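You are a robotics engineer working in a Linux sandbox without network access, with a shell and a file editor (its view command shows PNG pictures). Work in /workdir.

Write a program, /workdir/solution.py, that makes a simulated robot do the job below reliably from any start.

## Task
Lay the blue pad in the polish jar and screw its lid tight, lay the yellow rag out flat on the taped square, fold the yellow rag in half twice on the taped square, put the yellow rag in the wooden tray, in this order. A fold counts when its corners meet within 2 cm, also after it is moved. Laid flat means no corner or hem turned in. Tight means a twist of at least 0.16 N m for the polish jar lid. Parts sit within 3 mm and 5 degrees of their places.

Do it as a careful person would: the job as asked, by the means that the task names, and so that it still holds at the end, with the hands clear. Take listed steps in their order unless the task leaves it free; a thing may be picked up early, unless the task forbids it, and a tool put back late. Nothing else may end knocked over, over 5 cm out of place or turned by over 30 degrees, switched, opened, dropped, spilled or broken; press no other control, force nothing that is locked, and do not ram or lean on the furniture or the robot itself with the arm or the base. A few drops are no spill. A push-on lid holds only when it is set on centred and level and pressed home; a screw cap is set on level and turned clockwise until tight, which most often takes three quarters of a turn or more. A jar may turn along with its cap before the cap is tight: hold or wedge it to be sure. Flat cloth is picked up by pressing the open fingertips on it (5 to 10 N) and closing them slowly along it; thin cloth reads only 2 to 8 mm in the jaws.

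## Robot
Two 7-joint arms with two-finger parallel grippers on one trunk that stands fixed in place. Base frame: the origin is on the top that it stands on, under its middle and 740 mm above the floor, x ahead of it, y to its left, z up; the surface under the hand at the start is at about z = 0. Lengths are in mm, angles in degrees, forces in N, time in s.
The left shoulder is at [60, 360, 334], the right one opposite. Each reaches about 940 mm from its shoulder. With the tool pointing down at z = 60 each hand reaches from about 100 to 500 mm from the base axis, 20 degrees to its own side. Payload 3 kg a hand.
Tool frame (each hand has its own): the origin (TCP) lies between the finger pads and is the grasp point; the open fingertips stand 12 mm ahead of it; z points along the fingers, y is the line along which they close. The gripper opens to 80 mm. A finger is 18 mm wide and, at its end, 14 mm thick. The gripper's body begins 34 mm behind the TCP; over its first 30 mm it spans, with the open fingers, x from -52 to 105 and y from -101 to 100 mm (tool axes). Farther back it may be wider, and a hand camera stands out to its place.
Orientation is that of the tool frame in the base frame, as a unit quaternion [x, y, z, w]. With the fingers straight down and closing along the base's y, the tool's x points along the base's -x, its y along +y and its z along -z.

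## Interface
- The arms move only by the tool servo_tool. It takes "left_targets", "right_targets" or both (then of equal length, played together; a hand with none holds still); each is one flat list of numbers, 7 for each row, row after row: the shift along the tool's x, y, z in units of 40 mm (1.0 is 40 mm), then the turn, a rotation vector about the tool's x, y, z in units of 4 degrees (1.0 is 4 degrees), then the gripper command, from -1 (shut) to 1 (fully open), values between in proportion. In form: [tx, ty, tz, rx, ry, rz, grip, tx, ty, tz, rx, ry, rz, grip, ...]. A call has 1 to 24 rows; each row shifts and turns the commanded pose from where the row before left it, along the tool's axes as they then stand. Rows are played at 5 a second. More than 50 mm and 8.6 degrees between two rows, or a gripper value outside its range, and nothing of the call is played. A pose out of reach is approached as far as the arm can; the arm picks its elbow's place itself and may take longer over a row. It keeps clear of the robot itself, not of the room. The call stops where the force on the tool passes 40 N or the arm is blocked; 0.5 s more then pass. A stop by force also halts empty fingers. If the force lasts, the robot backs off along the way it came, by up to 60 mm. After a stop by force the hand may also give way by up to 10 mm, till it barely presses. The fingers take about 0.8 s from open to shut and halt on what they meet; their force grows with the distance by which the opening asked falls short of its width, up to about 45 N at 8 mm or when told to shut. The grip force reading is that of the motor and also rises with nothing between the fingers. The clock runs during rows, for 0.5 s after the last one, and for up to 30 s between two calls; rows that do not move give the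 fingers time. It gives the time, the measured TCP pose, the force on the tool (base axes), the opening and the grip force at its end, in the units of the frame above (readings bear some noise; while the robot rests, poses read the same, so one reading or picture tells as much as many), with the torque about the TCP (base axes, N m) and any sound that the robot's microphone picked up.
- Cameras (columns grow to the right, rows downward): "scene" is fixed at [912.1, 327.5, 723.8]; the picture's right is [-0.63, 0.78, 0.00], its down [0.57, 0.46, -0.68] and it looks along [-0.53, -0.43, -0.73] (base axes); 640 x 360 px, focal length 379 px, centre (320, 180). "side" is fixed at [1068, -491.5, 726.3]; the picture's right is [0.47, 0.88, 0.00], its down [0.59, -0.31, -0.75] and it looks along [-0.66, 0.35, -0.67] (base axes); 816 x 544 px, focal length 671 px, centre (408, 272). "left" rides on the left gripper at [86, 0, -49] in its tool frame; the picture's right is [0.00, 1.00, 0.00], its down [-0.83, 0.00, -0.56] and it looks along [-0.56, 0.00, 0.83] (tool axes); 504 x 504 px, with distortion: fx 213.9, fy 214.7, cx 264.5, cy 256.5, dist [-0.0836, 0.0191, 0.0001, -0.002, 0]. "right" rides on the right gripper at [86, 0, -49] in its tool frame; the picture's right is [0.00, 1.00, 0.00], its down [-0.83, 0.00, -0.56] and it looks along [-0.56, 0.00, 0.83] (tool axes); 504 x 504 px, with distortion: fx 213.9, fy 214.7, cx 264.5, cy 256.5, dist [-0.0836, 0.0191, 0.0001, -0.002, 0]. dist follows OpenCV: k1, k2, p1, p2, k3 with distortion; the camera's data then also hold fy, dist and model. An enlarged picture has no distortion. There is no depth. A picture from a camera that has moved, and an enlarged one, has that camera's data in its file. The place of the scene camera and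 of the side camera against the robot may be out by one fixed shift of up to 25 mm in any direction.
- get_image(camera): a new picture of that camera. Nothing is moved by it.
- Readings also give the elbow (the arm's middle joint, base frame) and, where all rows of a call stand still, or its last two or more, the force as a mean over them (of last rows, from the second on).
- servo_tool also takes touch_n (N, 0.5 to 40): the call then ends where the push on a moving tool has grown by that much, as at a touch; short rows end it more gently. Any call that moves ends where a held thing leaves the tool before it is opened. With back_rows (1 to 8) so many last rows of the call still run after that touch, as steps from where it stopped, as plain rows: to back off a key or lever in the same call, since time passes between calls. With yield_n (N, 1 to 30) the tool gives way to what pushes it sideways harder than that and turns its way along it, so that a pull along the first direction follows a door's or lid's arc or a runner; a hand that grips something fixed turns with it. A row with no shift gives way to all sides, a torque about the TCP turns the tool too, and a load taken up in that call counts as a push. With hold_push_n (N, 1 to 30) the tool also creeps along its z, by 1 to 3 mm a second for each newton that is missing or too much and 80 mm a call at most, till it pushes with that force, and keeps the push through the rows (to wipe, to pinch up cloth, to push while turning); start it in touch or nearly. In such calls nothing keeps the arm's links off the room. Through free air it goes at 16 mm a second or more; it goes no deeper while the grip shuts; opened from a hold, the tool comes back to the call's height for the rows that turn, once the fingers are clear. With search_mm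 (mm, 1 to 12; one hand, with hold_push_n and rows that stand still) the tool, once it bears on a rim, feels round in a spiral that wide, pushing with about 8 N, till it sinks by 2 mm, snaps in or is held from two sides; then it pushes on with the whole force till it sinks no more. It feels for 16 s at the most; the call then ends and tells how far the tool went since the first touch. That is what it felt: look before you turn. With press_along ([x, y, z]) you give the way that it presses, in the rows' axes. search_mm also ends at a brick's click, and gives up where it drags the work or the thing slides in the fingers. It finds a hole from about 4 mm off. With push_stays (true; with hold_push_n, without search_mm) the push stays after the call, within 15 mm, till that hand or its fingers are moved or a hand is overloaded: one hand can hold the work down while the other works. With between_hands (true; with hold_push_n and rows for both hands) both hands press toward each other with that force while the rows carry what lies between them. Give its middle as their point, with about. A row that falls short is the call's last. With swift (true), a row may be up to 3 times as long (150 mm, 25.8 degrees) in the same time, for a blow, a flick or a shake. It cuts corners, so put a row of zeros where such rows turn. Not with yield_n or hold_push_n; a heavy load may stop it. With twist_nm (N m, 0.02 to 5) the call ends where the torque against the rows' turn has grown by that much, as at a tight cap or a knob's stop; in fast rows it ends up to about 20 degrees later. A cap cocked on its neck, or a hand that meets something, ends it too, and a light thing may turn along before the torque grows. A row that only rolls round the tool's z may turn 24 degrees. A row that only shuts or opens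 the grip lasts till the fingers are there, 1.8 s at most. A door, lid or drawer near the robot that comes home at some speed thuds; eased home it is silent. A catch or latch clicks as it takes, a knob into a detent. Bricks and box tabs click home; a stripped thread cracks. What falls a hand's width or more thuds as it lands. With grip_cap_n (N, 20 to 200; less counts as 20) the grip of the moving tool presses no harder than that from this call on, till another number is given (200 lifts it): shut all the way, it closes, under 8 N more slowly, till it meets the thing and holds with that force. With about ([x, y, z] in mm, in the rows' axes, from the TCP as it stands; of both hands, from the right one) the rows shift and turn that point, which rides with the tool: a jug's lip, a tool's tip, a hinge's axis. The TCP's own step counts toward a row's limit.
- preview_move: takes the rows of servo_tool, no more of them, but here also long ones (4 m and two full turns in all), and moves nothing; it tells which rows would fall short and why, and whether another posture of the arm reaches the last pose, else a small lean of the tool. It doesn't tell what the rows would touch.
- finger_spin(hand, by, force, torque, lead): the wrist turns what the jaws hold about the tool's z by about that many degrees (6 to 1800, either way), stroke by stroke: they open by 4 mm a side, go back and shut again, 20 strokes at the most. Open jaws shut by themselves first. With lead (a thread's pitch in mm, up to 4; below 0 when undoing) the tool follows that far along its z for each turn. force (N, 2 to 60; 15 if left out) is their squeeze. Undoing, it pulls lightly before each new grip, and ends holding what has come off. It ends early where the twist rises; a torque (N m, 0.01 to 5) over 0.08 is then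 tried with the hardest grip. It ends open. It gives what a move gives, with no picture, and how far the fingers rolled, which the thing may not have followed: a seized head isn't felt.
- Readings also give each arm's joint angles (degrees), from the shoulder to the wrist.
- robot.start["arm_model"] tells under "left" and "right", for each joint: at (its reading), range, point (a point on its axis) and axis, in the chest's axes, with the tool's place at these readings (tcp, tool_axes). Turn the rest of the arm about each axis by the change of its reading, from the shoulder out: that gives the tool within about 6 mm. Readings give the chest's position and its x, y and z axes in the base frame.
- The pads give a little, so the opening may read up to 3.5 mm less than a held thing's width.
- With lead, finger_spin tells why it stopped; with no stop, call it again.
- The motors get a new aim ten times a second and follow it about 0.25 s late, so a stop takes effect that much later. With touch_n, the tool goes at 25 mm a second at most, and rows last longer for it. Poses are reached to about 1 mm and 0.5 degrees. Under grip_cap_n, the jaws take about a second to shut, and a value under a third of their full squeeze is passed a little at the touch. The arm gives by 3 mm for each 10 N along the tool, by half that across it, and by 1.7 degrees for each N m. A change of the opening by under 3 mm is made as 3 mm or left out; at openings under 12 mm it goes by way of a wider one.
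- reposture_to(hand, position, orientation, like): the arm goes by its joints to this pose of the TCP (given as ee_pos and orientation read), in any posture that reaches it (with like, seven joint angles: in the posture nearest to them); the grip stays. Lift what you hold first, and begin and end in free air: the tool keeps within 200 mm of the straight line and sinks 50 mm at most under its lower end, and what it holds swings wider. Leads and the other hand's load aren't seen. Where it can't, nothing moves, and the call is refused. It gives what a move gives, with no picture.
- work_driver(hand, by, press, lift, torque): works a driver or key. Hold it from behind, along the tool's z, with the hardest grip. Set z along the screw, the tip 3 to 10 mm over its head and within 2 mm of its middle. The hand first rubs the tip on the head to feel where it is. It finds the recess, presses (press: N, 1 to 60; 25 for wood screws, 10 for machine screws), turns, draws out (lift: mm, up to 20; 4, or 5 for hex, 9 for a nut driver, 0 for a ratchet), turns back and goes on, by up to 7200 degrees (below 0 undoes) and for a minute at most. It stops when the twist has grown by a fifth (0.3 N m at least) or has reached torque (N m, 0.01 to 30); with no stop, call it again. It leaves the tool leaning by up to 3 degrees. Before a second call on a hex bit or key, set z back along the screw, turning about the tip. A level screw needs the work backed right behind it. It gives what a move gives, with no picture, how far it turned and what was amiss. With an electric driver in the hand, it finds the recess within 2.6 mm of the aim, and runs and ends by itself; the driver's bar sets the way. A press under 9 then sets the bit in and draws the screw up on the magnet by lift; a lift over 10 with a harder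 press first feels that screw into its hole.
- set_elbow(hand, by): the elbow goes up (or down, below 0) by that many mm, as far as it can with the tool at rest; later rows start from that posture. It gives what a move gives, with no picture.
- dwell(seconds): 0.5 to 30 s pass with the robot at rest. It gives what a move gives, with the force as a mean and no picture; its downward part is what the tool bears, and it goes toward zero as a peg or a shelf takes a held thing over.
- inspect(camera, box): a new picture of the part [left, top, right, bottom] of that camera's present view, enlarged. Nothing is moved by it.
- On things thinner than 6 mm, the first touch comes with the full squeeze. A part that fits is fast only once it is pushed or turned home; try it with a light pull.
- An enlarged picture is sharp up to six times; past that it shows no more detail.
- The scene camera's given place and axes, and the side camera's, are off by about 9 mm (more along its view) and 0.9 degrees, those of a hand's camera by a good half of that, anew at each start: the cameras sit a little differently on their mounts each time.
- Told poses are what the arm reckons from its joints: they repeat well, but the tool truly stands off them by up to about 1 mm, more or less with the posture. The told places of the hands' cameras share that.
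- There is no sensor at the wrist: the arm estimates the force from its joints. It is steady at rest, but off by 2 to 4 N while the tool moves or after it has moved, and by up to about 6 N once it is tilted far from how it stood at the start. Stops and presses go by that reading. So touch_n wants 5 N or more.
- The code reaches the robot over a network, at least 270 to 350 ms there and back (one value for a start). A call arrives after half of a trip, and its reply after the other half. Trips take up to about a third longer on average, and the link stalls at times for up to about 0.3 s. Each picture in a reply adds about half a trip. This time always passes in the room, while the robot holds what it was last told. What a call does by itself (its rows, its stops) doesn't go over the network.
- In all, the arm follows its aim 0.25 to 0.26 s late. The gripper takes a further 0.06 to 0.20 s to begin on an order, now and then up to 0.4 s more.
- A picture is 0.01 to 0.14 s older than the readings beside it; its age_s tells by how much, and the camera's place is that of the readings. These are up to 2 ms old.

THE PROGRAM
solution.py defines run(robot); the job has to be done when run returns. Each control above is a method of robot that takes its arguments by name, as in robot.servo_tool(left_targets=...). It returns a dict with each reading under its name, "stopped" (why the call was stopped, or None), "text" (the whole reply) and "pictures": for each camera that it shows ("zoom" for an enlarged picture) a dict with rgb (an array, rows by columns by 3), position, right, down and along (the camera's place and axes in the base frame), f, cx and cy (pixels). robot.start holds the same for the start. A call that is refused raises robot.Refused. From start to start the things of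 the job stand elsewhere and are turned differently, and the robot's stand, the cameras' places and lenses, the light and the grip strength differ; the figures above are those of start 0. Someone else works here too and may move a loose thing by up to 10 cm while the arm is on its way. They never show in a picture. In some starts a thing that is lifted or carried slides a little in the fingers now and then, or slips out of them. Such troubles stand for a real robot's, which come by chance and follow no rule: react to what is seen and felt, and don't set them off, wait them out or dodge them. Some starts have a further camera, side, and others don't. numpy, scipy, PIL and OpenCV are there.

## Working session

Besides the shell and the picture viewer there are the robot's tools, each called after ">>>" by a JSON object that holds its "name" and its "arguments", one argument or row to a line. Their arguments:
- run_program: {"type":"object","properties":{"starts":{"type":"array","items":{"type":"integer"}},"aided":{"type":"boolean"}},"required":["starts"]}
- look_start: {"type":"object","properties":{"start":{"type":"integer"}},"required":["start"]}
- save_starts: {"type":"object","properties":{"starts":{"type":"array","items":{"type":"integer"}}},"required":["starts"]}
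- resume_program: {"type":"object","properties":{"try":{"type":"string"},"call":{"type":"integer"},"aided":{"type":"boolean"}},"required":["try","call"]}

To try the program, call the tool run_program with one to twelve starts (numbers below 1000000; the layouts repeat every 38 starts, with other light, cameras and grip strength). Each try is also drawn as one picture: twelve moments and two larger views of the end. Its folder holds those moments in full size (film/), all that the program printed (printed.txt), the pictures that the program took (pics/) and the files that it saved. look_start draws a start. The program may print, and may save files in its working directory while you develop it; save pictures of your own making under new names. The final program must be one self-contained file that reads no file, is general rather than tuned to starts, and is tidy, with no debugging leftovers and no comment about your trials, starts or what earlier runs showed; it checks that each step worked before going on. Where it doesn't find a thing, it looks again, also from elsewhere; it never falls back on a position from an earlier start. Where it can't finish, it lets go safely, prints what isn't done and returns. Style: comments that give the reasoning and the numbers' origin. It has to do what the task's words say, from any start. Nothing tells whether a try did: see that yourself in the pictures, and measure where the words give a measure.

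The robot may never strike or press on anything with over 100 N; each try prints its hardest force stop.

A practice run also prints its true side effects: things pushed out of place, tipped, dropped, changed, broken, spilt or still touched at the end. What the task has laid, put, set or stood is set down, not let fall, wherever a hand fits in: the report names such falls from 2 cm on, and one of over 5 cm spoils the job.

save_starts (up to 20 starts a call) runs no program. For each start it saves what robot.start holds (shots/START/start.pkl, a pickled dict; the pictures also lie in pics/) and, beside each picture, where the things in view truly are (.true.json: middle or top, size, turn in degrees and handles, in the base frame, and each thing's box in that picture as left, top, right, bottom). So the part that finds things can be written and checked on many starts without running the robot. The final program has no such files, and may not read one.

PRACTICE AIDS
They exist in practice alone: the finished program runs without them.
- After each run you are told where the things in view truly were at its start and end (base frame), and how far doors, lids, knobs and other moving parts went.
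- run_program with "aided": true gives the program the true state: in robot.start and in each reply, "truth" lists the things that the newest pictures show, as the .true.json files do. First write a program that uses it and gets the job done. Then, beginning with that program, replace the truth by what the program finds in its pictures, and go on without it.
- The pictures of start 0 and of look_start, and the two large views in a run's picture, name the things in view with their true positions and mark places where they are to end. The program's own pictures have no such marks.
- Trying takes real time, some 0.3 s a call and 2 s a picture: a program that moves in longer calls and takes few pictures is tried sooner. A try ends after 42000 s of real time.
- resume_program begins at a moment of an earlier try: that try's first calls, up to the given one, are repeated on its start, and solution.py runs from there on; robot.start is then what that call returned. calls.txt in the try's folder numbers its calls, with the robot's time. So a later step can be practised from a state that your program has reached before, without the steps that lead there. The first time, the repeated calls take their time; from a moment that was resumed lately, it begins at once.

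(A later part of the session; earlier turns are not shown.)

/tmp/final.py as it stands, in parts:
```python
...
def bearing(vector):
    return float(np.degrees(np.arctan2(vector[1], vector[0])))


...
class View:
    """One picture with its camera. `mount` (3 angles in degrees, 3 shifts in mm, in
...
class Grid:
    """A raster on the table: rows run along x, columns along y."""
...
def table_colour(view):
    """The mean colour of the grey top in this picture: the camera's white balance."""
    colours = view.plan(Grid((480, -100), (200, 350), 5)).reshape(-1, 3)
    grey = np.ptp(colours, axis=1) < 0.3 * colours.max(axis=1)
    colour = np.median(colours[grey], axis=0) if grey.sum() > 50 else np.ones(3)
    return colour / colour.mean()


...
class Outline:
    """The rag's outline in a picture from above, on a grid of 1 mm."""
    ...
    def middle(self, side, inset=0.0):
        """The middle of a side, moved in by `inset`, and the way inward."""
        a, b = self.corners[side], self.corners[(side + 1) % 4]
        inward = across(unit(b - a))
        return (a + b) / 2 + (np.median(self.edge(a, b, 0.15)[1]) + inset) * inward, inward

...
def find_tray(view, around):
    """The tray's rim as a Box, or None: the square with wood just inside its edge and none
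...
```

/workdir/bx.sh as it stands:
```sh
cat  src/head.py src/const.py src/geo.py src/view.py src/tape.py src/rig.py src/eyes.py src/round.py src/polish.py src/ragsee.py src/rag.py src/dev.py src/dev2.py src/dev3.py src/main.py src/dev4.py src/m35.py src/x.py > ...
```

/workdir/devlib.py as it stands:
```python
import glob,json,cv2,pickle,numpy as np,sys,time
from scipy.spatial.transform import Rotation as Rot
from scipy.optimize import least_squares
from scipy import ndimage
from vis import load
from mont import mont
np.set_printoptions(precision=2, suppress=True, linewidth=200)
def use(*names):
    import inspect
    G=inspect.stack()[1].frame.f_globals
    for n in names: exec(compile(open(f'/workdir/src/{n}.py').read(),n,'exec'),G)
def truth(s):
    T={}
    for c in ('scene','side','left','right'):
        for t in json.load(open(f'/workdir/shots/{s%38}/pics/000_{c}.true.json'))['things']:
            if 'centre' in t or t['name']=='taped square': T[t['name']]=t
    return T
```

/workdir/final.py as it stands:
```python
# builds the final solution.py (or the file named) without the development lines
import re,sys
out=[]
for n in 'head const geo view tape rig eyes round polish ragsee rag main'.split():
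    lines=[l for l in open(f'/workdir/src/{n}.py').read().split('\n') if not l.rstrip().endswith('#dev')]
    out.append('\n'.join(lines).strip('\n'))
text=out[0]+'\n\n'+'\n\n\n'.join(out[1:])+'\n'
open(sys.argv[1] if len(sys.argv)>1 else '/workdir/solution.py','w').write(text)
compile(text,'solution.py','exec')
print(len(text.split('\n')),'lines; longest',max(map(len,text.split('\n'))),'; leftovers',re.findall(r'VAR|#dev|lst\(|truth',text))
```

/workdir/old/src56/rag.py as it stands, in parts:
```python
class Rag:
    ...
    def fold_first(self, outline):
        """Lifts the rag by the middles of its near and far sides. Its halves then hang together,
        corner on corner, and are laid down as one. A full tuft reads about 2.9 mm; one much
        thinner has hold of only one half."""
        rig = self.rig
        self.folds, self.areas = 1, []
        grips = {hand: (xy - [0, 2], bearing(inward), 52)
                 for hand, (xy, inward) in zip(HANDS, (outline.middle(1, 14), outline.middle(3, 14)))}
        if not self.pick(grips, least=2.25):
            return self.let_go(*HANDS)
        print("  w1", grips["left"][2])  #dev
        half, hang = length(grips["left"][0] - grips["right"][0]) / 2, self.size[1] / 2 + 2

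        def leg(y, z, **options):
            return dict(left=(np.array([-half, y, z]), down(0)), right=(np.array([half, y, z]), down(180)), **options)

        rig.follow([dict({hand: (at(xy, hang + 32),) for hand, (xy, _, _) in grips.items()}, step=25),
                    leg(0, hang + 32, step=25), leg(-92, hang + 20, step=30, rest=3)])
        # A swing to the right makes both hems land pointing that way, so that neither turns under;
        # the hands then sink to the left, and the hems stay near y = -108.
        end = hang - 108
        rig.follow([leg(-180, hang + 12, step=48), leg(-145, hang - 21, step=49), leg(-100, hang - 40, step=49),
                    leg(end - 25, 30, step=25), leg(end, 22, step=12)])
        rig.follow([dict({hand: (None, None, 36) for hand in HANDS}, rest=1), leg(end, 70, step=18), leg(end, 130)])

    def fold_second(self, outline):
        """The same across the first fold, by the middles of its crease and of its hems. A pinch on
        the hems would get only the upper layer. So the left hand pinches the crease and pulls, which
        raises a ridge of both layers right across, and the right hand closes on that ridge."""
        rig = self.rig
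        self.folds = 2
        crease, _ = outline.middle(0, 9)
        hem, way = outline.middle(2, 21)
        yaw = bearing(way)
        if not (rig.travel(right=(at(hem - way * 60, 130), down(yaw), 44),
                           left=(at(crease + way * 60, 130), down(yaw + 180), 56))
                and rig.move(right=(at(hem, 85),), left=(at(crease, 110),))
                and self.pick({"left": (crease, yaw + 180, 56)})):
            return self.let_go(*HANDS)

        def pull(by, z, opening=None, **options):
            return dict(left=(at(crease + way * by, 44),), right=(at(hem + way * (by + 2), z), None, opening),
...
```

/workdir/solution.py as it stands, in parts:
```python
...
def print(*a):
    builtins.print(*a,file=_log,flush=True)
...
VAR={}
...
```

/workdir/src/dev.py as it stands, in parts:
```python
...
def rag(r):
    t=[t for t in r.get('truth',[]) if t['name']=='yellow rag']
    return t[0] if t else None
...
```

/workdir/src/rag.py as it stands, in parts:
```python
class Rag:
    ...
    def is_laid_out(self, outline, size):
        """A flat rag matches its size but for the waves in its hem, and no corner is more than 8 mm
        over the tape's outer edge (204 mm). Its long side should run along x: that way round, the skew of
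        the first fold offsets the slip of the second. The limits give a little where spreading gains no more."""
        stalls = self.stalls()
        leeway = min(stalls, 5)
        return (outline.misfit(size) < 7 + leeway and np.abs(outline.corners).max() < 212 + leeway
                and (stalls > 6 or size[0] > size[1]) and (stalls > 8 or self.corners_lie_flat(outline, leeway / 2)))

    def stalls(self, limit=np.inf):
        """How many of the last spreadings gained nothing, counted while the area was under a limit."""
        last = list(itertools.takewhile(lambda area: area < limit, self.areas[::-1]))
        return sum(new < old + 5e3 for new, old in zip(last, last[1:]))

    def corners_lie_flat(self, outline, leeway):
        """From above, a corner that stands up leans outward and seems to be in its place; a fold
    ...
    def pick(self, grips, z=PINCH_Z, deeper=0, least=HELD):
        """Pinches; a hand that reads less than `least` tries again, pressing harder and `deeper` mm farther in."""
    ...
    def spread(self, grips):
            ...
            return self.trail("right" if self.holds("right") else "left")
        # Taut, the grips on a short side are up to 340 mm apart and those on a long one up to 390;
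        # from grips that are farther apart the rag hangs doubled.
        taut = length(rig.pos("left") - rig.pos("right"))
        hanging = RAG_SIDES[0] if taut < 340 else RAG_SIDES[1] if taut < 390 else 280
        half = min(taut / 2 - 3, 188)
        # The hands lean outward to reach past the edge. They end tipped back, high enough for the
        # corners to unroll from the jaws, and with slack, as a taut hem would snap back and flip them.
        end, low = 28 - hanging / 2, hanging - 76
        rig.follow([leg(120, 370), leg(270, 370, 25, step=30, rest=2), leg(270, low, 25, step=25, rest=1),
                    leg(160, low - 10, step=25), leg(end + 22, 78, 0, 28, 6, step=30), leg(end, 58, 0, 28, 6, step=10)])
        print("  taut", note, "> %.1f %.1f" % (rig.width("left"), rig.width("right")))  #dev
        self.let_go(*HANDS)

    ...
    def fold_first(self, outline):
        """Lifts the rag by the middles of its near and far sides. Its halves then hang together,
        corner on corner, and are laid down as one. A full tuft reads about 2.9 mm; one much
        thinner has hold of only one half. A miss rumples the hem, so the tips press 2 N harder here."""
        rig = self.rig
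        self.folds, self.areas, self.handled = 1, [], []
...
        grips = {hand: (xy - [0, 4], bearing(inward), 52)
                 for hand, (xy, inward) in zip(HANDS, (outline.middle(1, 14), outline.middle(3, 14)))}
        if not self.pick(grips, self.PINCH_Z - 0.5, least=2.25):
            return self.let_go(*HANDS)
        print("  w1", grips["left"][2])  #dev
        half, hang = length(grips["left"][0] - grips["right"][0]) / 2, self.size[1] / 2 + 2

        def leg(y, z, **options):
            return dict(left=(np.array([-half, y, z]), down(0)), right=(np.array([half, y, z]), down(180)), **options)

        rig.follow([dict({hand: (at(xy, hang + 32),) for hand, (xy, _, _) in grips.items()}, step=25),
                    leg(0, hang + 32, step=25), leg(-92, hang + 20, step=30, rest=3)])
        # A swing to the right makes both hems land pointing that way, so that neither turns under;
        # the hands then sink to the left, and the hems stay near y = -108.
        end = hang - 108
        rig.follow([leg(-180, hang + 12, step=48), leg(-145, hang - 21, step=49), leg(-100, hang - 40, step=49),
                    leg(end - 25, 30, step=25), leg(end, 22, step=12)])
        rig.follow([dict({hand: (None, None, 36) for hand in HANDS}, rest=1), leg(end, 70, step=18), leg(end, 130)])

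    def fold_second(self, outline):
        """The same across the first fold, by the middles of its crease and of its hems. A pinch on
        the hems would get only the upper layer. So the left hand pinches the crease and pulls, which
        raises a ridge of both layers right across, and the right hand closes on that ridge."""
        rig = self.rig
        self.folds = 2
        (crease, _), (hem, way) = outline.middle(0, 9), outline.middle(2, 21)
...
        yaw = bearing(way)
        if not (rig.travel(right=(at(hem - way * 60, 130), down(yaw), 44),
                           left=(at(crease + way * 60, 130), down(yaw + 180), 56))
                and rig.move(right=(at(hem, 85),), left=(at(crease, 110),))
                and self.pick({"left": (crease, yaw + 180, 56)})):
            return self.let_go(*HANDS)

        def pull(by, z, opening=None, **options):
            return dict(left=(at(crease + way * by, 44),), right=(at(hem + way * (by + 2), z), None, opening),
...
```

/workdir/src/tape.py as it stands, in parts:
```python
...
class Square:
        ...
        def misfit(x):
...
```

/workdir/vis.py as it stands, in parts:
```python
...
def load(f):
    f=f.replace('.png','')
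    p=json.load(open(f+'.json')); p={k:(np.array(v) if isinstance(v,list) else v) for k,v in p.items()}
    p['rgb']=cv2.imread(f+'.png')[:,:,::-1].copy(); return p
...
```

```bash
cd /workdir; for s in 6 7 8 9 10 13 14 16 19 21 22 23; do echo "== $s"; grep -v "repost\|w1 \|  cost\|grips" runs/057_start$s/log.txt | cut -c1-125; done
```

```text
== 6
SEEN t28 [226,160,238,104] s54 A33.7 | C [[98,-27],[65,54],[15,98],[-147,-86]] top 62 0.29
  STEP open_up stalls 0 ext 149
   pinch z12.8 w3.4 w1.9
  taut 296 F1 w3.4 1.9 > 3.4 1.6
SEEN t73 [355,314,375,332] s8 A118.4 | F [347,321,377,333] z[1,1,31,3] mid[-1,7] top 31 0.96
  STEP smooth stalls 0 ext 199
  smooth z16.7 by[-19,3] z15.8 by[2,-18]
SEEN t97 [363,322,370,327] s10 A120.0 | F [360,329,376,330] z[1,1,13,3] mid[-11,9] top 16 0.97
  STEP smooth stalls 0 ext 204
  smooth z16.4 by[-10,-4] z15.8 by[-3,-12]
SEEN t120 [375,333,368,324] s5 A122.6 | F [369,334,376,330] z[1,1,1,3] mid[-13,6] top 7 0.99
  STEP open_up stalls 0 ext 217
   pinch z12.8 w1.6 w2.8
  taut 357 F3 w1.6 2.5 > 1.6 2.5
SEEN t165 [337,365,328,370] s5 A123.1 | F [336,371,326,371] z[1,1,4,5] mid[-4,-3] top 6 0.99
  STEP open_up stalls 0 ext 188
   pinch z12.8 w2.8 w1.6
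  taut 313 F3 w2.8 1.2 > 2.8 1.2
SEEN t213 [371,330,367,335] s3 A123.5 | F [372,328,373,337] z[1,1,16,2] mid[-1,3] top 16 1.00
  gaps [-6,-6,4,0,-4,-8,-4,-4] z [1,16,2,1]
  STEP smooth stalls 1 ext 186
  smooth z16.5 by[-3,4] z15.8 by[-7,-5]
SEEN t241 [372,334,369,332] s2 A124.2 | F [375,334,375,336] z[1,1,11,1] mid[-4,5] top 11 1.00
  gaps [-6,-9,0,-4,-6,-8,-5,-7] z [1,11,1,1]
  STEP fold_first stalls 1 ext 187
   pinch z12.3 w2.5 w2.5
SEEN t283 [371,166,370,168] s4 A62.7 | H far[0,-2] near[2,-5] top 14
END t283
== 7
SEEN t29 [223,171,246,106] s49 A34.0 | C [[100,-28],[67,53],[17,97],[-145,-87]] top 62 0.29
  STEP open_up stalls 0 ext 149
   pinch z12.8 w3.2 w2.0
  taut 295 F5 w3.2 2.0 > 3.2 2.0
SEEN t70 [360,310,370,331] s7 A117.3 | F [346,323,374,333] z[1,1,29,2] mid[1,6] top 29 0.95
  STEP smooth stalls 0 ext 202
  smooth z15.7 by[-15,3] z15.6 by[-2,-21]
SEEN t93 [370,333,370,327] s5 A122.7 | F [367,338,377,329] z[1,1,3,2] mid[-4,3] top 7 0.99
  STEP smooth stalls 0 ext 206
  smooth z16.0 by[-4,-6] z15.8 by[-3,-3]
SEEN t116 [372,332,369,327] s4 A122.7 | F [368,336,377,329] z[1,1,2,1] mid[-6,1] top 7 0.99
  STEP open_up stalls 0 ext 210
   pinch z12.8 w2.0 w3.2
  taut 364 F4 w2.2 3.2 > 2.0 3.2
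SEEN t158 [340,360,322,370] s6 A121.1 | F [339,351,313,373] z[1,1,3,20] mid[-4,-6] top 20 0.98
  STEP open_up stalls 0 ext 189
   pinch z12.8 w2.2 w2.5
  taut 329 F0 w2.0 0.0 LOST
  trail w2.0
SEEN t210 [398,3,364,176] s48 A43.5 | C [[91,-14],[-261,97],[-24,82],[17,93]] top 51 0.36
  STEP open_up stalls 1 ext 259
   pinch z12.8 w2.4 w2.2
  taut 359 F4 w2.2 2.2 > 2.2 2.2
SEEN t249 [329,361,335,368] s10 A121.6 | F [322,371,334,371] z[1,12,15,1] mid[-14,-6] top 15 0.98
END t249
== 8
SEEN t27 [223,163,247,105] s54 A34.0 | C [[99,-26],[65,54],[15,98],[-146,-86]] top 62 0.29
  STEP open_up stalls 0 ext 150
   pinch z12.8 w3.1 w2.2
  taut 295 F1 w2.8 2.2 > 2.8 2.2
SEEN t67 [363,315,366,333] s6 A118.3 | F [357,320,370,334] z[1,1,25,1] mid[-12,-4] top 25 0.96
  STEP smooth stalls 0 ext 196
  smooth z15.9 by[-11,2] z15.8 by[-7,-20]
SEEN t92 [376,335,369,327] s5 A123.7 | F [370,336,375,331] z[1,1,4,1] mid[-16,-3] top 8 0.99
  STEP smooth stalls 0 ext 210
  smooth z16.0 by[2,-8] z15.5 by[-5,-4]
SEEN t116 [373,333,369,330] s5 A123.4 | F [369,334,377,330] z[1,1,3,1] mid[-18,-6] top 8 1.00
  gaps [-8,-4,-1,-2,-9,-11,-7,-10] z [1,3,1,1]
  STEP fold_first stalls 0 ext 209
   pinch z12.3 w2.8 w2.8
SEEN t158 [370,170,370,166] s3 A62.7 | H far[7,-7] near[2,-4] top 13
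  STEP fold_second stalls 0 ext 185
   pinch z12.8 w3.4
  G w3.4 5.0
SEEN t201 [193,168,191,170] s5 A32.9 | Q u[7,0,-10,-6] v[-13,0,-11,-15] max 17 z[1,3,5,6] top 21
  line 0.005
  STEP put_away stalls 0 ext 108
   pinch z14.3 w6.2
  scoop w6.2
SEEN t232 [171,194,170,193] s3 A33.4 | Q u[7,0,-5,-4] v[-11,0,-9,-8] max 13 z[7,9,12,14] top 26
  TRAY inset 5 misfit 5.3
  line 0.006
END t232
== 9
SEEN t31 [221,158,247,105] s55 A33.7 | C [[99,-27],[66,54],[16,98],[-146,-86]] top 62 0.29
  STEP open_up stalls 0 ext 150
   pinch z12.8 w2.5 w2.1
  taut 295 F3 w2.5 2.1 > 2.3 1.9
SEEN t85 [372,326,367,333] s36 A119.4 | F [371,260,308,332] z[1,1,1,2] mid[20,30] top 16 0.96
  STEP open_up stalls 0 ext 198
   pinch z12.8 w2.1 w2.7
  taut 371 F3 w2.1 2.7 > 2.1 2.5
SEEN t128 [333,371,333,371] s3 A124.5 | F [336,375,336,378] z[1,1,2,1] mid[-20,2] top 5 1.00
  STEP open_up stalls 0 ext 192
   pinch z12.8 w2.1 w1.7
  taut 329 F2 w1.9 1.5 > 1.7 1.5
SEEN t172 [377,332,367,334] s3 A124.8 | F [378,334,374,339] z[1,1,1,2] mid[10,-10] top 8 0.99
  gaps [-7,-8,-7,-9,-5,-9,-7,-9] z [1,1,2,1]
  STEP fold_first stalls 0 ext 198
   pinch z12.3 w3.0 w3.0
SEEN t213 [372,168,372,168] s3 A63.2 | H far[3,-2] near[2,-3] top 12
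  STEP fold_second stalls 0 ext 187
   pinch z12.8 w6.1
  G w6.1 5.3
    cut 252 reach left hand out of reach, approached as far as the arm can: row 3 (row 3: the arm would meet the other arm; s
SEEN t261 [193,169,191,169] s3 A32.8 | Q u[10,0,-1,4] v[-8,0,-8,-11] max 12 z[1,1,4,6] top 18
END t261
== 10
SEEN t28 [222,160,247,105] s53 A33.9 | C [[99,-26],[66,55],[16,99],[-146,-85]] top 62 0.29
  STEP open_up stalls 0 ext 150
   pinch z12.8 w3.1 w1.9
  taut 294 F3 w3.1 1.9 > 3.1 1.9
SEEN t71 [358,317,373,332] s8 A119.1 | F [350,326,377,331] z[1,1,26,4] mid[-4,6] top 26 0.96
  STEP smooth stalls 0 ext 195
  smooth z16.1 by[-16,3] z15.4 by[0,-16]
SEEN t98 [362,327,372,329] s7 A121.0 | F [359,335,377,331] z[1,1,11,4] mid[-6,6] top 15 0.97
  STEP smooth stalls 0 ext 194
  smooth z15.7 by[-12,-2] z15.6 by[-2,-8]
SEEN t123 [374,335,368,325] s5 A123.3 | F [371,336,376,328] z[1,1,5,4] mid[-11,3] top 8 0.99
  STEP open_up stalls 0 ext 209
   pinch z12.8 w1.9 w2.5
  taut 364 F2 w1.6 2.5 > 1.6 2.2
SEEN t163 [336,367,333,372] s7 A124.1 | F [338,371,331,373] z[1,2,3,1] mid[2,-12] top 7 1.00
  STEP open_up stalls 0 ext 204
   pinch z12.8 w1.9 w1.9
  taut 331 F2 w1.9 1.6 > 1.9 1.6
SEEN t207 [374,333,371,332] s5 A124.4 | F [371,336,375,334] z[1,1,3,2] mid[7,-11] top 8 1.00
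  gaps [-7,-2,-4,-8,-4,-5,-5,-8] z [1,3,2,1]
  STEP fold_first stalls 1 ext 203
   pinch z12.3 w2.8 w3.1
SEEN t248 [370,168,373,168] s3 A63.2 | H far[7,-7] near[5,-3] top 11
END t248
== 13
SEEN t28 [221,160,250,109] s53 A34.1 | C [[99,-27],[66,54],[16,98],[-146,-86]] top 62 0.29
  STEP open_up stalls 0 ext 150
   pinch z12.8 w3.2 w2.0
  taut 297 F2 w3.2 2.0 > 3.2 2.0
SEEN t78 [376,332,370,266] s8 A111.6 | F [318,334,375,289] z[1,1,4,3] mid[-15,0] top 22 0.90
  STEP open_up stalls 0 ext 202
   pinch z12.8 w1.8 w2.0
  taut 365 F4 w1.8 2.2 > 1.8 2.2
SEEN t118 [338,368,332,369] s5 A124.0 | F [338,372,328,373] z[1,1,2,2] mid[-5,5] top 8 1.00
  STEP open_up stalls 0 ext 197
   pinch z12.8 w2.5 w1.8
  taut 315 F3 w2.5 1.8 > 2.3 1.8
SEEN t158 [367,333,374,333] s5 A124.2 | F [373,328,379,338] z[1,1,1,2] mid[-4,-2] top 9 1.00
  gaps [-8,-10,-8,-9,-6,-5,-5,-7] z [1,1,2,1]
  STEP fold_first stalls 0 ext 195
   pinch z12.3 w3.1 w2.9
SEEN t200 [370,171,383,164] s12 A63.9 | H far[-11,-7] near[-14,35] top 17
  STEP open_up stalls 0 ext 192
  shake right [160,-65]
   pinch z13.0 w2.9
  trail w2.9
SEEN t238 [391,12,361,108] s63 A38.3 | C [[-302,148],[-9,55],[-73,-53],[-17,-74]] top 31 0.31
  STEP open_up stalls 0 ext 314
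   pinch z12.8 w2.2 w2.3
  taut 359 F3 w2.2 2.2 > 2.2 2.2
SEEN t277 [299,370,269,369] s6 A105.3 | C [[-115,181],[155,147],[99,-225],[-100,-172]] top 38 0.84
END t277
== 14
SEEN t28 [225,179,238,98] s49 A33.8 | C [[100,-27],[67,54],[17,98],[-145,-86]] top 62 0.29
  STEP open_up stalls 0 ext 150
   pinch z12.8 w3.0 w1.9
  taut 298 F2 w3.0 1.9 > 3.0 1.9
SEEN t84 [358,316,373,332] s8 A118.9 | F [347,323,377,334] z[1,1,32,2] mid[-1,8] top 32 0.96
  STEP smooth stalls 0 ext 199
  smooth z15.6 by[-16,1] z16.0 by[1,-18]
SEEN t106 [368,329,370,325] s6 A121.6 | F [363,335,374,331] z[1,1,12,3] mid[-6,9] top 15 0.98
  STEP smooth stalls 0 ext 204
  smooth z15.6 by[-5,-7] z15.7 by[-3,-7]
SEEN t130 [373,330,369,326] s5 A122.8 | F [369,335,376,330] z[1,1,4,2] mid[-8,7] top 9 0.99
  STEP open_up stalls 0 ext 210
   pinch z12.8 w1.9 w2.2
  taut 376 F4 w1.9 1.9 > 1.5 1.9
SEEN t171 [335,369,334,369] s6 A123.7 | F [336,368,326,373] z[1,5,3,13] mid[5,-3] top 13 1.00
  STEP open_up stalls 0 ext 190
    cut 186 stopped in row 15 (right hand): the force on the tool passed its limit at 40 N (the readings are from after the s
   pinch z13.6 w2.2 w1.5
  taut 330 F2 w1.9 1.5 > 1.9 1.5
SEEN t227 [380,332,370,332] s5 A125.0 | F [374,335,370,330] z[12,1,1,2] mid[16,-10] top 12 1.00
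  gaps [-7,-3,-5,-6,-4,-11,0,-3] z [1,1,2,12]
  STEP fold_first stalls 1 ext 209
   pinch z12.3 w0.0 w3.0
   pinch z11.6 w0.0
   pinch z10.9 w0.0
SEEN t285 [375,321,367,296] s6 A114.6 | F [373,323,368,290] z[14,1,1,3] mid[20,-16] top 25 0.93
END t285
== 16
SEEN t28 [224,114,245,122] s59 A33.8 | C [[100,-26],[67,54],[17,98],[-145,-86]] top 62 0.29
  STEP open_up stalls 0 ext 151
   pinch z12.8 w3.4 w1.9
  taut 297 F3 w3.4 1.9 > 3.4 1.9
SEEN t79 [357,319,376,334] s6 A119.8 | F [346,324,377,333] z[1,1,31,2] mid[-1,10] top 31 0.96
  STEP smooth stalls 0 ext 201
  smooth z16.4 by[-16,-2] z15.8 by[4,-20]
SEEN t101 [363,329,373,331] s7 A122.0 | F [361,335,376,331] z[1,1,11,2] mid[-9,8] top 14 0.98
  STEP smooth stalls 0 ext 209
  smooth z16.0 by[-10,-7] z15.7 by[0,-12]
SEEN t126 [372,337,370,330] s5 A124.4 | F [369,338,378,330] z[1,1,4,2] mid[-13,1] top 9 1.00
  STEP open_up stalls 0 ext 223
   pinch z12.8 w1.9 w1.9
  taut 361 F3 w1.9 1.9 > 1.9 1.9
SEEN t171 [332,366,339,371] s4 A124.6 | F [333,366,336,378] z[2,1,1,6] mid[6,17] top 8 0.99
  STEP open_up stalls 0 ext 207
   pinch z12.8 w2.7 w0.0
   pinch z12.1 w0.0
   pinch z11.4 w0.0
SEEN t228 [314,375,341,349] s5 A118.4 | F [315,370,336,365] z[2,11,1,5] mid[13,24] top 21 0.95
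  STEP open_up stalls 1 ext 221
   pinch z12.8 w1.9 w1.5
  taut 330 F3 w1.9 1.5 > 1.9 1.5
SEEN t267 [374,335,368,334] s3 A124.9 | F [376,335,374,336] z[2,1,1,3] mid[0,1] top 7 1.00
END t267
== 19
SEEN t30 [225,161,251,108] s53 A34.5 | C [[99,-26],[66,55],[16,99],[-146,-86]] top 62 0.29
  STEP open_up stalls 0 ext 149
   pinch z12.8 w2.9 w2.3
  taut 295 F2 w2.9 2.3 > 2.9 2.3
SEEN t75 [367,328,371,332] s6 A122.2 | F [364,326,374,333] z[1,1,8,1] mid[-22,5] top 12 0.97
  STEP smooth stalls 0 ext 214
  smooth z15.9 by[-7,-6] z15.4 by[-2,-14]
SEEN t101 [374,337,373,328] s6 A124.7 | F [370,335,375,330] z[1,1,2,1] mid[-24,0] top 6 0.99
  STEP open_up stalls 0 ext 225
   pinch z12.8 w2.2 w1.7
  taut 328 F0 w2.2 0.0 LOST
  trail w2.2
SEEN t150 [332,9,380,166] s39 A40.1 | C [[28,207],[-268,88],[73,131],[-25,28]] top 39 0.33
  STEP open_up stalls 0 ext 268
   pinch z12.8 w2.3 w2.6
  taut 396 F0 w2.3 2.6 > 2.3 2.6
SEEN t186 [350,381,179,258] s21 A79.6 | C [[34,-87],[-125,195],[164,11],[-23,-157]] top 28 0.63
  STEP open_up stalls 1 ext 211
   pinch z12.8 w2.6 w1.7
  taut 342 F3 w2.6 1.6 > 2.6 1.6
SEEN t225 [307,325,283,301] s28 A92.8 | C [[113,57],[-190,137],[-87,-156],[142,-167]] top 30 0.73
  STEP open_up stalls 1 ext 168
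   pinch z12.8 w2.1 w1.6
    cut 246 reach left hand out of reach, approached as far as the arm can: row 5 (row 5: the arm would meet the other arm; s
  taut 235 F0 w2.0 1.4 LOST
  trail w1.0
SEEN t274 [409,2,361,184] s28 A44.0 | C [[45,-124],[21,8],[-8,46],[-248,84]] top 31 0.35
END t274
== 21
SEEN t28 [228,178,245,104] s49 A34.1 | C [[99,-27],[66,54],[16,98],[-145,-86]] top 62 0.29
  STEP open_up stalls 0 ext 149
   pinch z12.8 w2.8 w1.8
  taut 297 F3 w2.8 1.8 > 2.8 1.6
SEEN t73 [367,327,370,329] s7 A121.5 | F [361,333,377,332] z[1,1,10,4] mid[-4,10] top 13 0.98
  STEP smooth stalls 0 ext 199
  smooth z16.1 by[-7,-3] z15.7 by[-3,-9]
SEEN t95 [374,332,367,327] s6 A123.1 | F [370,336,377,329] z[1,1,2,4] mid[-7,8] top 6 1.00
  STEP smooth stalls 0 ext 207
  smooth z15.9 by[1,0] z15.9 by[-7,0]
SEEN t118 [371,332,367,330] s5 A123.0 | F [370,334,378,330] z[1,1,2,4] mid[-10,7] top 7 0.99
  gaps [-8,-4,-5,-8,-4,-10,-7,-10] z [1,2,4,1]
  STEP fold_first stalls 0 ext 206
   pinch z12.3 w2.4 w2.8
SEEN t161 [371,168,372,166] s3 A62.7 | H far[9,-7] near[4,-6] top 14
  STEP fold_second stalls 0 ext 190
   pinch z12.8 w3.2
  G w3.2 4.6
SEEN t209 [192,171,193,170] s3 A33.2 | Q u[9,0,-7,-1] v[-14,0,-12,-18] max 18 z[1,3,7,9] top 20
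  line 0.005
  STEP put_away stalls 0 ext 110
   pinch z14.3 w4.0
  scoop w4.0
SEEN t240 [171,193,171,192] s3 A33.3 | Q u[1,0,-5,-5] v[-10,0,-10,-10] max 13 z[7,9,13,15] top 24
  TRAY inset 6 misfit 4.3
  line 0.006
END t240
== 22
SEEN t28 [224,160,250,109] s54 A34.3 | C [[99,-26],[67,55],[17,99],[-146,-85]] top 62 0.29
  STEP open_up stalls 0 ext 150
   pinch z12.8 w2.7 w2.0
  taut 296 F4 w2.7 2.0 > 2.7 2.0
SEEN t79 [371,331,370,333] s8 A123.9 | F [373,329,377,332] z[1,1,7,3] mid[-5,10] top 7 0.99
  STEP smooth stalls 0 ext 200
  smooth z15.3 by[-3,1] z15.9 by[-4,-5]
SEEN t100 [372,333,371,331] s7 A124.4 | F [374,332,378,331] z[1,1,4,2] mid[-6,10] top 4 0.99
  STEP smooth stalls 0 ext 203
  smooth z15.3 by[-1,-1] z15.6 by[-3,-4]
SEEN t125 [372,335,371,330] s7 A124.6 | F [373,332,378,331] z[1,1,4,2] mid[-8,9] top 4 1.00
  STEP open_up stalls 0 ext 204
   pinch z12.8 w1.7 w2.4
  taut 372 F4 w1.7 2.0 > 1.7 2.0
SEEN t175 [340,367,332,371] s6 A124.5 | F [337,374,327,374] z[1,2,2,1] mid[3,-4] top 8 0.99
  STEP open_up stalls 0 ext 191
   pinch z12.8 w1.7 w2.0
  taut 339 F4 w1.7 2.0 > 1.7 1.7
SEEN t218 [372,333,372,334] s4 A124.7 | F [373,336,376,334] z[1,1,2,2] mid[-5,-7] top 6 1.00
  gaps [-7,-5,-5,-10,-5,-8,-6,-9] z [1,2,2,1]
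  STEP fold_first stalls 1 ext 191
   pinch z12.3 w3.1 w3.1
SEEN t261 [372,169,371,169] s4 A63.5 | H far[7,-5] near[4,-3] top 11
END t261
== 23
SEEN t28 [221,180,247,112] s43 A34.2 | C [[98,-28],[65,54],[15,98],[-148,-85]] top 62 0.29
  STEP open_up stalls 0 ext 150
    cut 44 stopped in row 17 (right hand): the force on the tool passed its limit at 40 N (the readings are from after the st
    cut 53 stopped in row 19 (right hand): the force on the tool passed its limit at 40 N (the readings are from after the st
    cut 57 stopped in row 15 (right hand): the force on the tool passed its limit at 40 N (the readings are from after the st
   pinch z15.2 w2.6 w2.2
  taut 287 F3 w2.6 2.4 > 2.6 2.2
SEEN t83 [369,329,368,333] s7 A122.5 | F [372,330,373,332] z[1,1,5,5] mid[-14,-11] top 9 0.98
  STEP smooth stalls 0 ext 193
  smooth z15.5 by[-5,4] z16.3 by[-6,-5]
SEEN t110 [371,335,371,329] s6 A124.0 | F [372,335,377,330] z[1,1,1,4] mid[-17,-12] top 6 0.99
  gaps [-7,-4,-6,-5,-6,-9,-5,-9] z [1,1,4,1]
  STEP fold_first stalls 0 ext 197
   pinch z12.3 w2.9 w2.6
SEEN t158 [371,170,369,165] s5 A62.7 | H far[6,-7] near[2,-4] top 12
  STEP fold_second stalls 0 ext 185
   pinch z12.8 w6.0
  G w6.0 5.5
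SEEN t208 [193,167,187,171] s3 A32.5 | Q u[7,0,-11,-8] v[-11,0,-5,-7] max 19 z[1,3,5,9] top 22
  line 0.008
  STEP put_away stalls 0 ext 108
   pinch z14.3 w6.0
  scoop w6.0
SEEN t239 [168,192,170,193] s3 A33.0 | Q u[8,0,-5,-2] v[-7,0,-5,-4] max 14 z[7,8,12,17] top 25
  TRAY inset 5 misfit 4.4
  line 0.005
END t239
```

```bash
cd /workdir; python - <<'E'
p='src/rag.py'; s=open(p).read()
def rep(a,b):
    global s
    assert s.count(a)==1,(s.count(a),a)
    s=s.replace(a,b)
rep('''        thinner has hold of only one half. A miss rumples the hem, so the tips press 2 N harder here."""
''','''        thinner has hold of only one half."""
''')
rep('''        # The right half, which ends on top, comes out the longer; the grips shift by half of that.
        grips = {hand: (xy - [0, 4], bearing(inward), 52)
''','''        # The right half, which ends on top, comes out about 4 mm longer; the grips shift by half of that.
        grips = {hand: (xy - [0, 2], bearing(inward), 52)
''')
rep('self.pick(grips, self.PINCH_Z - 0.5, least=2.25)','self.pick(grips, least=2.25)')
rep('''        (crease, _), (hem, way) = outline.middle(0, 9), outline.middle(2, 21)
        crease, hem = crease - [2.5, 0], hem - [2.5, 0]  # as in the first fold, toward the upper half
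''','''        crease, _ = outline.middle(0, 9)
        hem, way = outline.middle(2, 21)
''')
a=s.index('        """A flat rag matches its size'); b=s.index('    def stalls(')
s=s[:a]+'''        """A flat rag matches its size but for the waves in its hem, and no corner is more than 10 mm
        over the tape's outer edge (204 mm). Its long side should run along x: that way round, the skew
        of the first fold offsets the slip of the second. Much handling kinks the corners, so the limits
        give a little after smoothing, and where spreading gains no more."""
        stalls = self.stalls()
        leeway = min(stalls + 2 * self.smoothings, 5)
        return (outline.misfit(size) < 7 + leeway and np.abs(outline.corners).max() < 214 + leeway
                and (stalls > 6 or size[0] > size[1])
                and (stalls > 8 or self.corners_lie_flat(outline, min(stalls, 5) / 2)))

'''+s[b:]
rep('''        end, low = 28 - hanging / 2, hanging - 76
''','''        # Grips taken in a heap lie some 6 mm deeper in the cloth.
        end, low = 28 + 6 * (self.areas[-1] < self.OPEN) - hanging / 2, hanging - 76
''')
open(p,'w').write(s)
E
cat t_white.py; cat src/eyes.py; sed -n 1,40p src/tape.py; ls runs/055_start323/pics | tail -8
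```

```text
import sys
from lk import *
exec(open('/tmp/old_tc.py').read())
R=[]
for d in sorted(glob.glob('runs/05[12345]_start*')):
    for h in HANDS:
        V=[View(load(f)) for f in sorted(glob.glob(d+'/pics/*_%s.png'%h))[:4]]
        a=np.median([old_colour(v) for v in V],axis=0); B=np.array([table_colour(v) for v in V]); b=np.median(B,axis=0)
        R.append(np.r_[b-a,np.ptp(B,axis=0)])
        if np.abs(b-a).max()>.012: print(d,h,a,b,np.ptp(B,axis=0))
np.set_printoptions(precision=3); R=np.array(R); print(np.median(R,0),np.abs(R[:-1]).max(0))
class Eyes:
    """The hand cameras. They sit up to 2 cm off their told places, so they are first fitted
    on the tape; the fixed cameras are too far off and too often hidden to be of use."""

    # Poses (position, yaw, pitch) that show the tape from different sides and heights.
    SURVEY = ({"left": ((520, 100, 300), -20, 25), "right": ((470, -200, 300), 0, 25)},
              {"left": ((460, 60, 220), -90, 10), "right": ((480, -220, 220), 80, 10)},
              {"left": ((450, 70, 300), -160, 20), "right": ((430, -260, 300), 150, 20)})

    def __init__(self, rig):
        self.rig = rig
        views = {hand: [View(rig.robot.start["pictures"][hand])] for hand in HANDS}
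        self.white = {hand: np.ones(3, np.float32) for hand in HANDS}
        for shift in ((0, 0, 0), (-30, -80, 60), (30, 80, 60)):
            for poses in self.SURVEY:
                rig.travel(**{hand: (np.add(p, shift, dtype=float), down(yaw, pitch), 80)
                              for hand, (p, yaw, pitch) in poses.items()})
                for hand in HANDS:
                    views[hand].append(View(rig.robot.get_image(camera=hand)["pictures"][hand]))
                    views[hand][-1].rgb /= self.white[hand]
            for hand in HANDS:
                tint = np.median([table_colour(view) for view in views[hand]], axis=0).astype(np.float32)
                self.white[hand] *= tint
                for view in views[hand]:
                    view.rgb /= tint
            square = find_square(views["left"] + views["right"])
            if square:
                self.mounts, square, errors = calibrate(views, square)
                # A good fit has some 700 marks on the tape, half of them within 0.2 mm.
                if len(errors) > 250 and np.median(np.abs(errors)) < 0.6:
                    break
        else:
            raise Unfinished("the taped square can't be found")
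        self.lenses = {hand: views[hand][-1] for hand in HANDS}
        for hand, lens in self.lenses.items():  # from here on in the tool's frame
            lens.pos, lens.axes = (lens.pos - rig.pos(hand)) @ rig.axes(hand), rig.axes(hand).T @ lens.axes
        rig.work_in(Frame(square.centre, square.yaw))

    def view(self, hand, box=None):
        if box is None:
            reply = self.rig.robot.get_image(camera=hand)
            picture = reply["pictures"][hand]
        else:
            reply = self.rig.robot.inspect(camera=hand, box=[int(x) for x in box])
            picture = reply["pictures"]["zoom"]
        self.reply = reply  #dev
        view = View(picture, self.mounts[hand], self.rig.frame)
        view.rgb /= self.white[hand]
        return view

    def close_view(self, hand, point, half):
        """An enlarged picture of what lies within `half` of a point."""
        lens, local = self.lenses[hand], (point - self.rig.pos(hand)) @ self.rig.axes(hand)
        pixel, reach = lens.project(local), half * lens.focal[0] / length(local - lens.pos)
        return self.view(hand, np.clip([*(pixel - reach), *(pixel + reach)], 0, 503))


def table_colour(view):
    """The camera's white balance: the commonest hue on the bench, which is that of the grey top,
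    whatever the cast. Parts that are out of the picture or overexposed don't count."""
    colours = view.plan(Grid((480, -100), (200, 350), 5)).reshape(-1, 3)
    colours = colours[(colours.min(axis=1) > 20) & (colours.max(axis=1) < 250)]
    if len(colours) < 50:
        return np.ones(3)
    hues = colours / colours.mean(axis=1, keepdims=True)
    hue = np.median(hues, axis=0)
    for _ in range(4):
        hue = np.median(hues[np.argsort(np.abs(hues - hue).max(axis=1))[:len(hues) // 2]], axis=0)
    return hue


def blueness(colours):
    """Of white-balanced colours: the top reads 0, tape and pad 0.2, rag and wood -0.3."""
    return (colours[..., 2] - colours[..., 0]) / (colours.sum(-1) + 15)


class Square:
    """The taped square: four strips, each a line normal . p = offset on the top."""

    def __init__(self, angles, offsets):
        self.angles, self.offsets = np.array(angles, float), np.array(offsets, float)

    @property
    def normals(self):
        return heading(self.angles)

    @property
    def corners(self):
        n, d = self.normals, self.offsets
        return np.array([np.linalg.solve(n[[i - 1, i]], d[[i - 1, i]]) for i in range(4)])

    @property
    def centre(self):
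        return self.corners.mean(axis=0)

    @property
    def yaw(self):
149_zoom.json
149_zoom.png
156_right.json
156_right.png
158_right.json
158_right.png
161_right.json
161_right.png
```

```bash
cd /workdir; cat lk.py | head -20; cat > t_323.py <<'E'
from lk import *
d='runs/055_start323'
F=sorted(glob.glob(d+'/pics/*_right.png')); print(len(F),[f[-13:] for f in F])
V=[View(load(f)) for f in F[:4]]
w=np.median([table_colour(v) for v in V],axis=0).astype('f4'); print(w)
for f in F[-3:]:
    v=View(load(f)); v.rgb/=w
    t=find_tray(v,(510,-490)); o=Outline(v,Grid((480,-140),330))
    print(f[-13:],t and (t.middle,t.yaw),o.area)
E
python t_323.py; python final.py; python mock.py 0; python -m pyflakes solution.py 2>&1 | head
```

```text
import sys,glob,pickle,cv2,numpy as np
from devlib import *
use('head','const','geo','view','tape','ragsee')
def getview(D):
    v=View.__new__(View); v.__dict__.update(D['view']); v.rgb=v.rgb.astype(np.float32); return v
def plan(f,half=270,step=1.0,centre=(0,0),mark=True,z=2):
    D=pickle.load(open(f,'rb')); v=getview(D); c=D.get('centre',centre); g=Grid(c,half,step)
    im=v.plan(g,z).clip(0,255).astype('u1')[...,::-1].copy()
    if mark and D['C'] is not None:
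        for p in D['C']:
            q=v.on_plane(v.flat_pixels(v.project(p)),z)[0]
            r,cc=g.cell(q); cv2.circle(im,(int(cc),int(r)),3,(0,0,255),-1)
    return im[::-1,::-1].copy()
if __name__=='__main__':
    run=sys.argv[1]; F=[];L=[]
    for a in sys.argv[4:]:
        s,idx=a.split(':'); fs=sorted(glob.glob(f'runs/{run}_start{s}/look*.pkl'))
        for i in (range(len(fs)) if idx=='' else map(int,idx.split(','))):
            F.append(plan(fs[i],*( (270,1.) if 'look.pkl' in fs[i] else (135,.5,(0,0),True,10)))); L.append(f'{s}:{i}')
    mont(F,int(sys.argv[2]),'/tmp/a.png',float(sys.argv[3]),L)
7 ['000_right.png', '003_right.png', '007_right.png', '010_right.png', '156_right.png', '158_right.png', '161_right.png']
[1.21 0.99 0.8 ]
156_right.png (array([ 506., -512.]), np.float64(0.0)) 30567.0
158_right.png (array([ 504., -516.]), np.float64(0.0)) 15727.0
161_right.png (array([ 504., -506.]), np.float64(0.0)) 30304.0
1506 lines; longest 120 ; leftovers []
Not done: the pad in the jar and its lid tight; the rag laid flat, folded twice and put in the tray. Reason: the jar can't be found
mock ok 88 calls 96 s
python3.13: No module named pyflakes
```

```bash
cd /workdir; cp solution.py old/final58.py; cp -r src old/src58; grep -c "#dev\|VAR" solution.py
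```

```text
0
```

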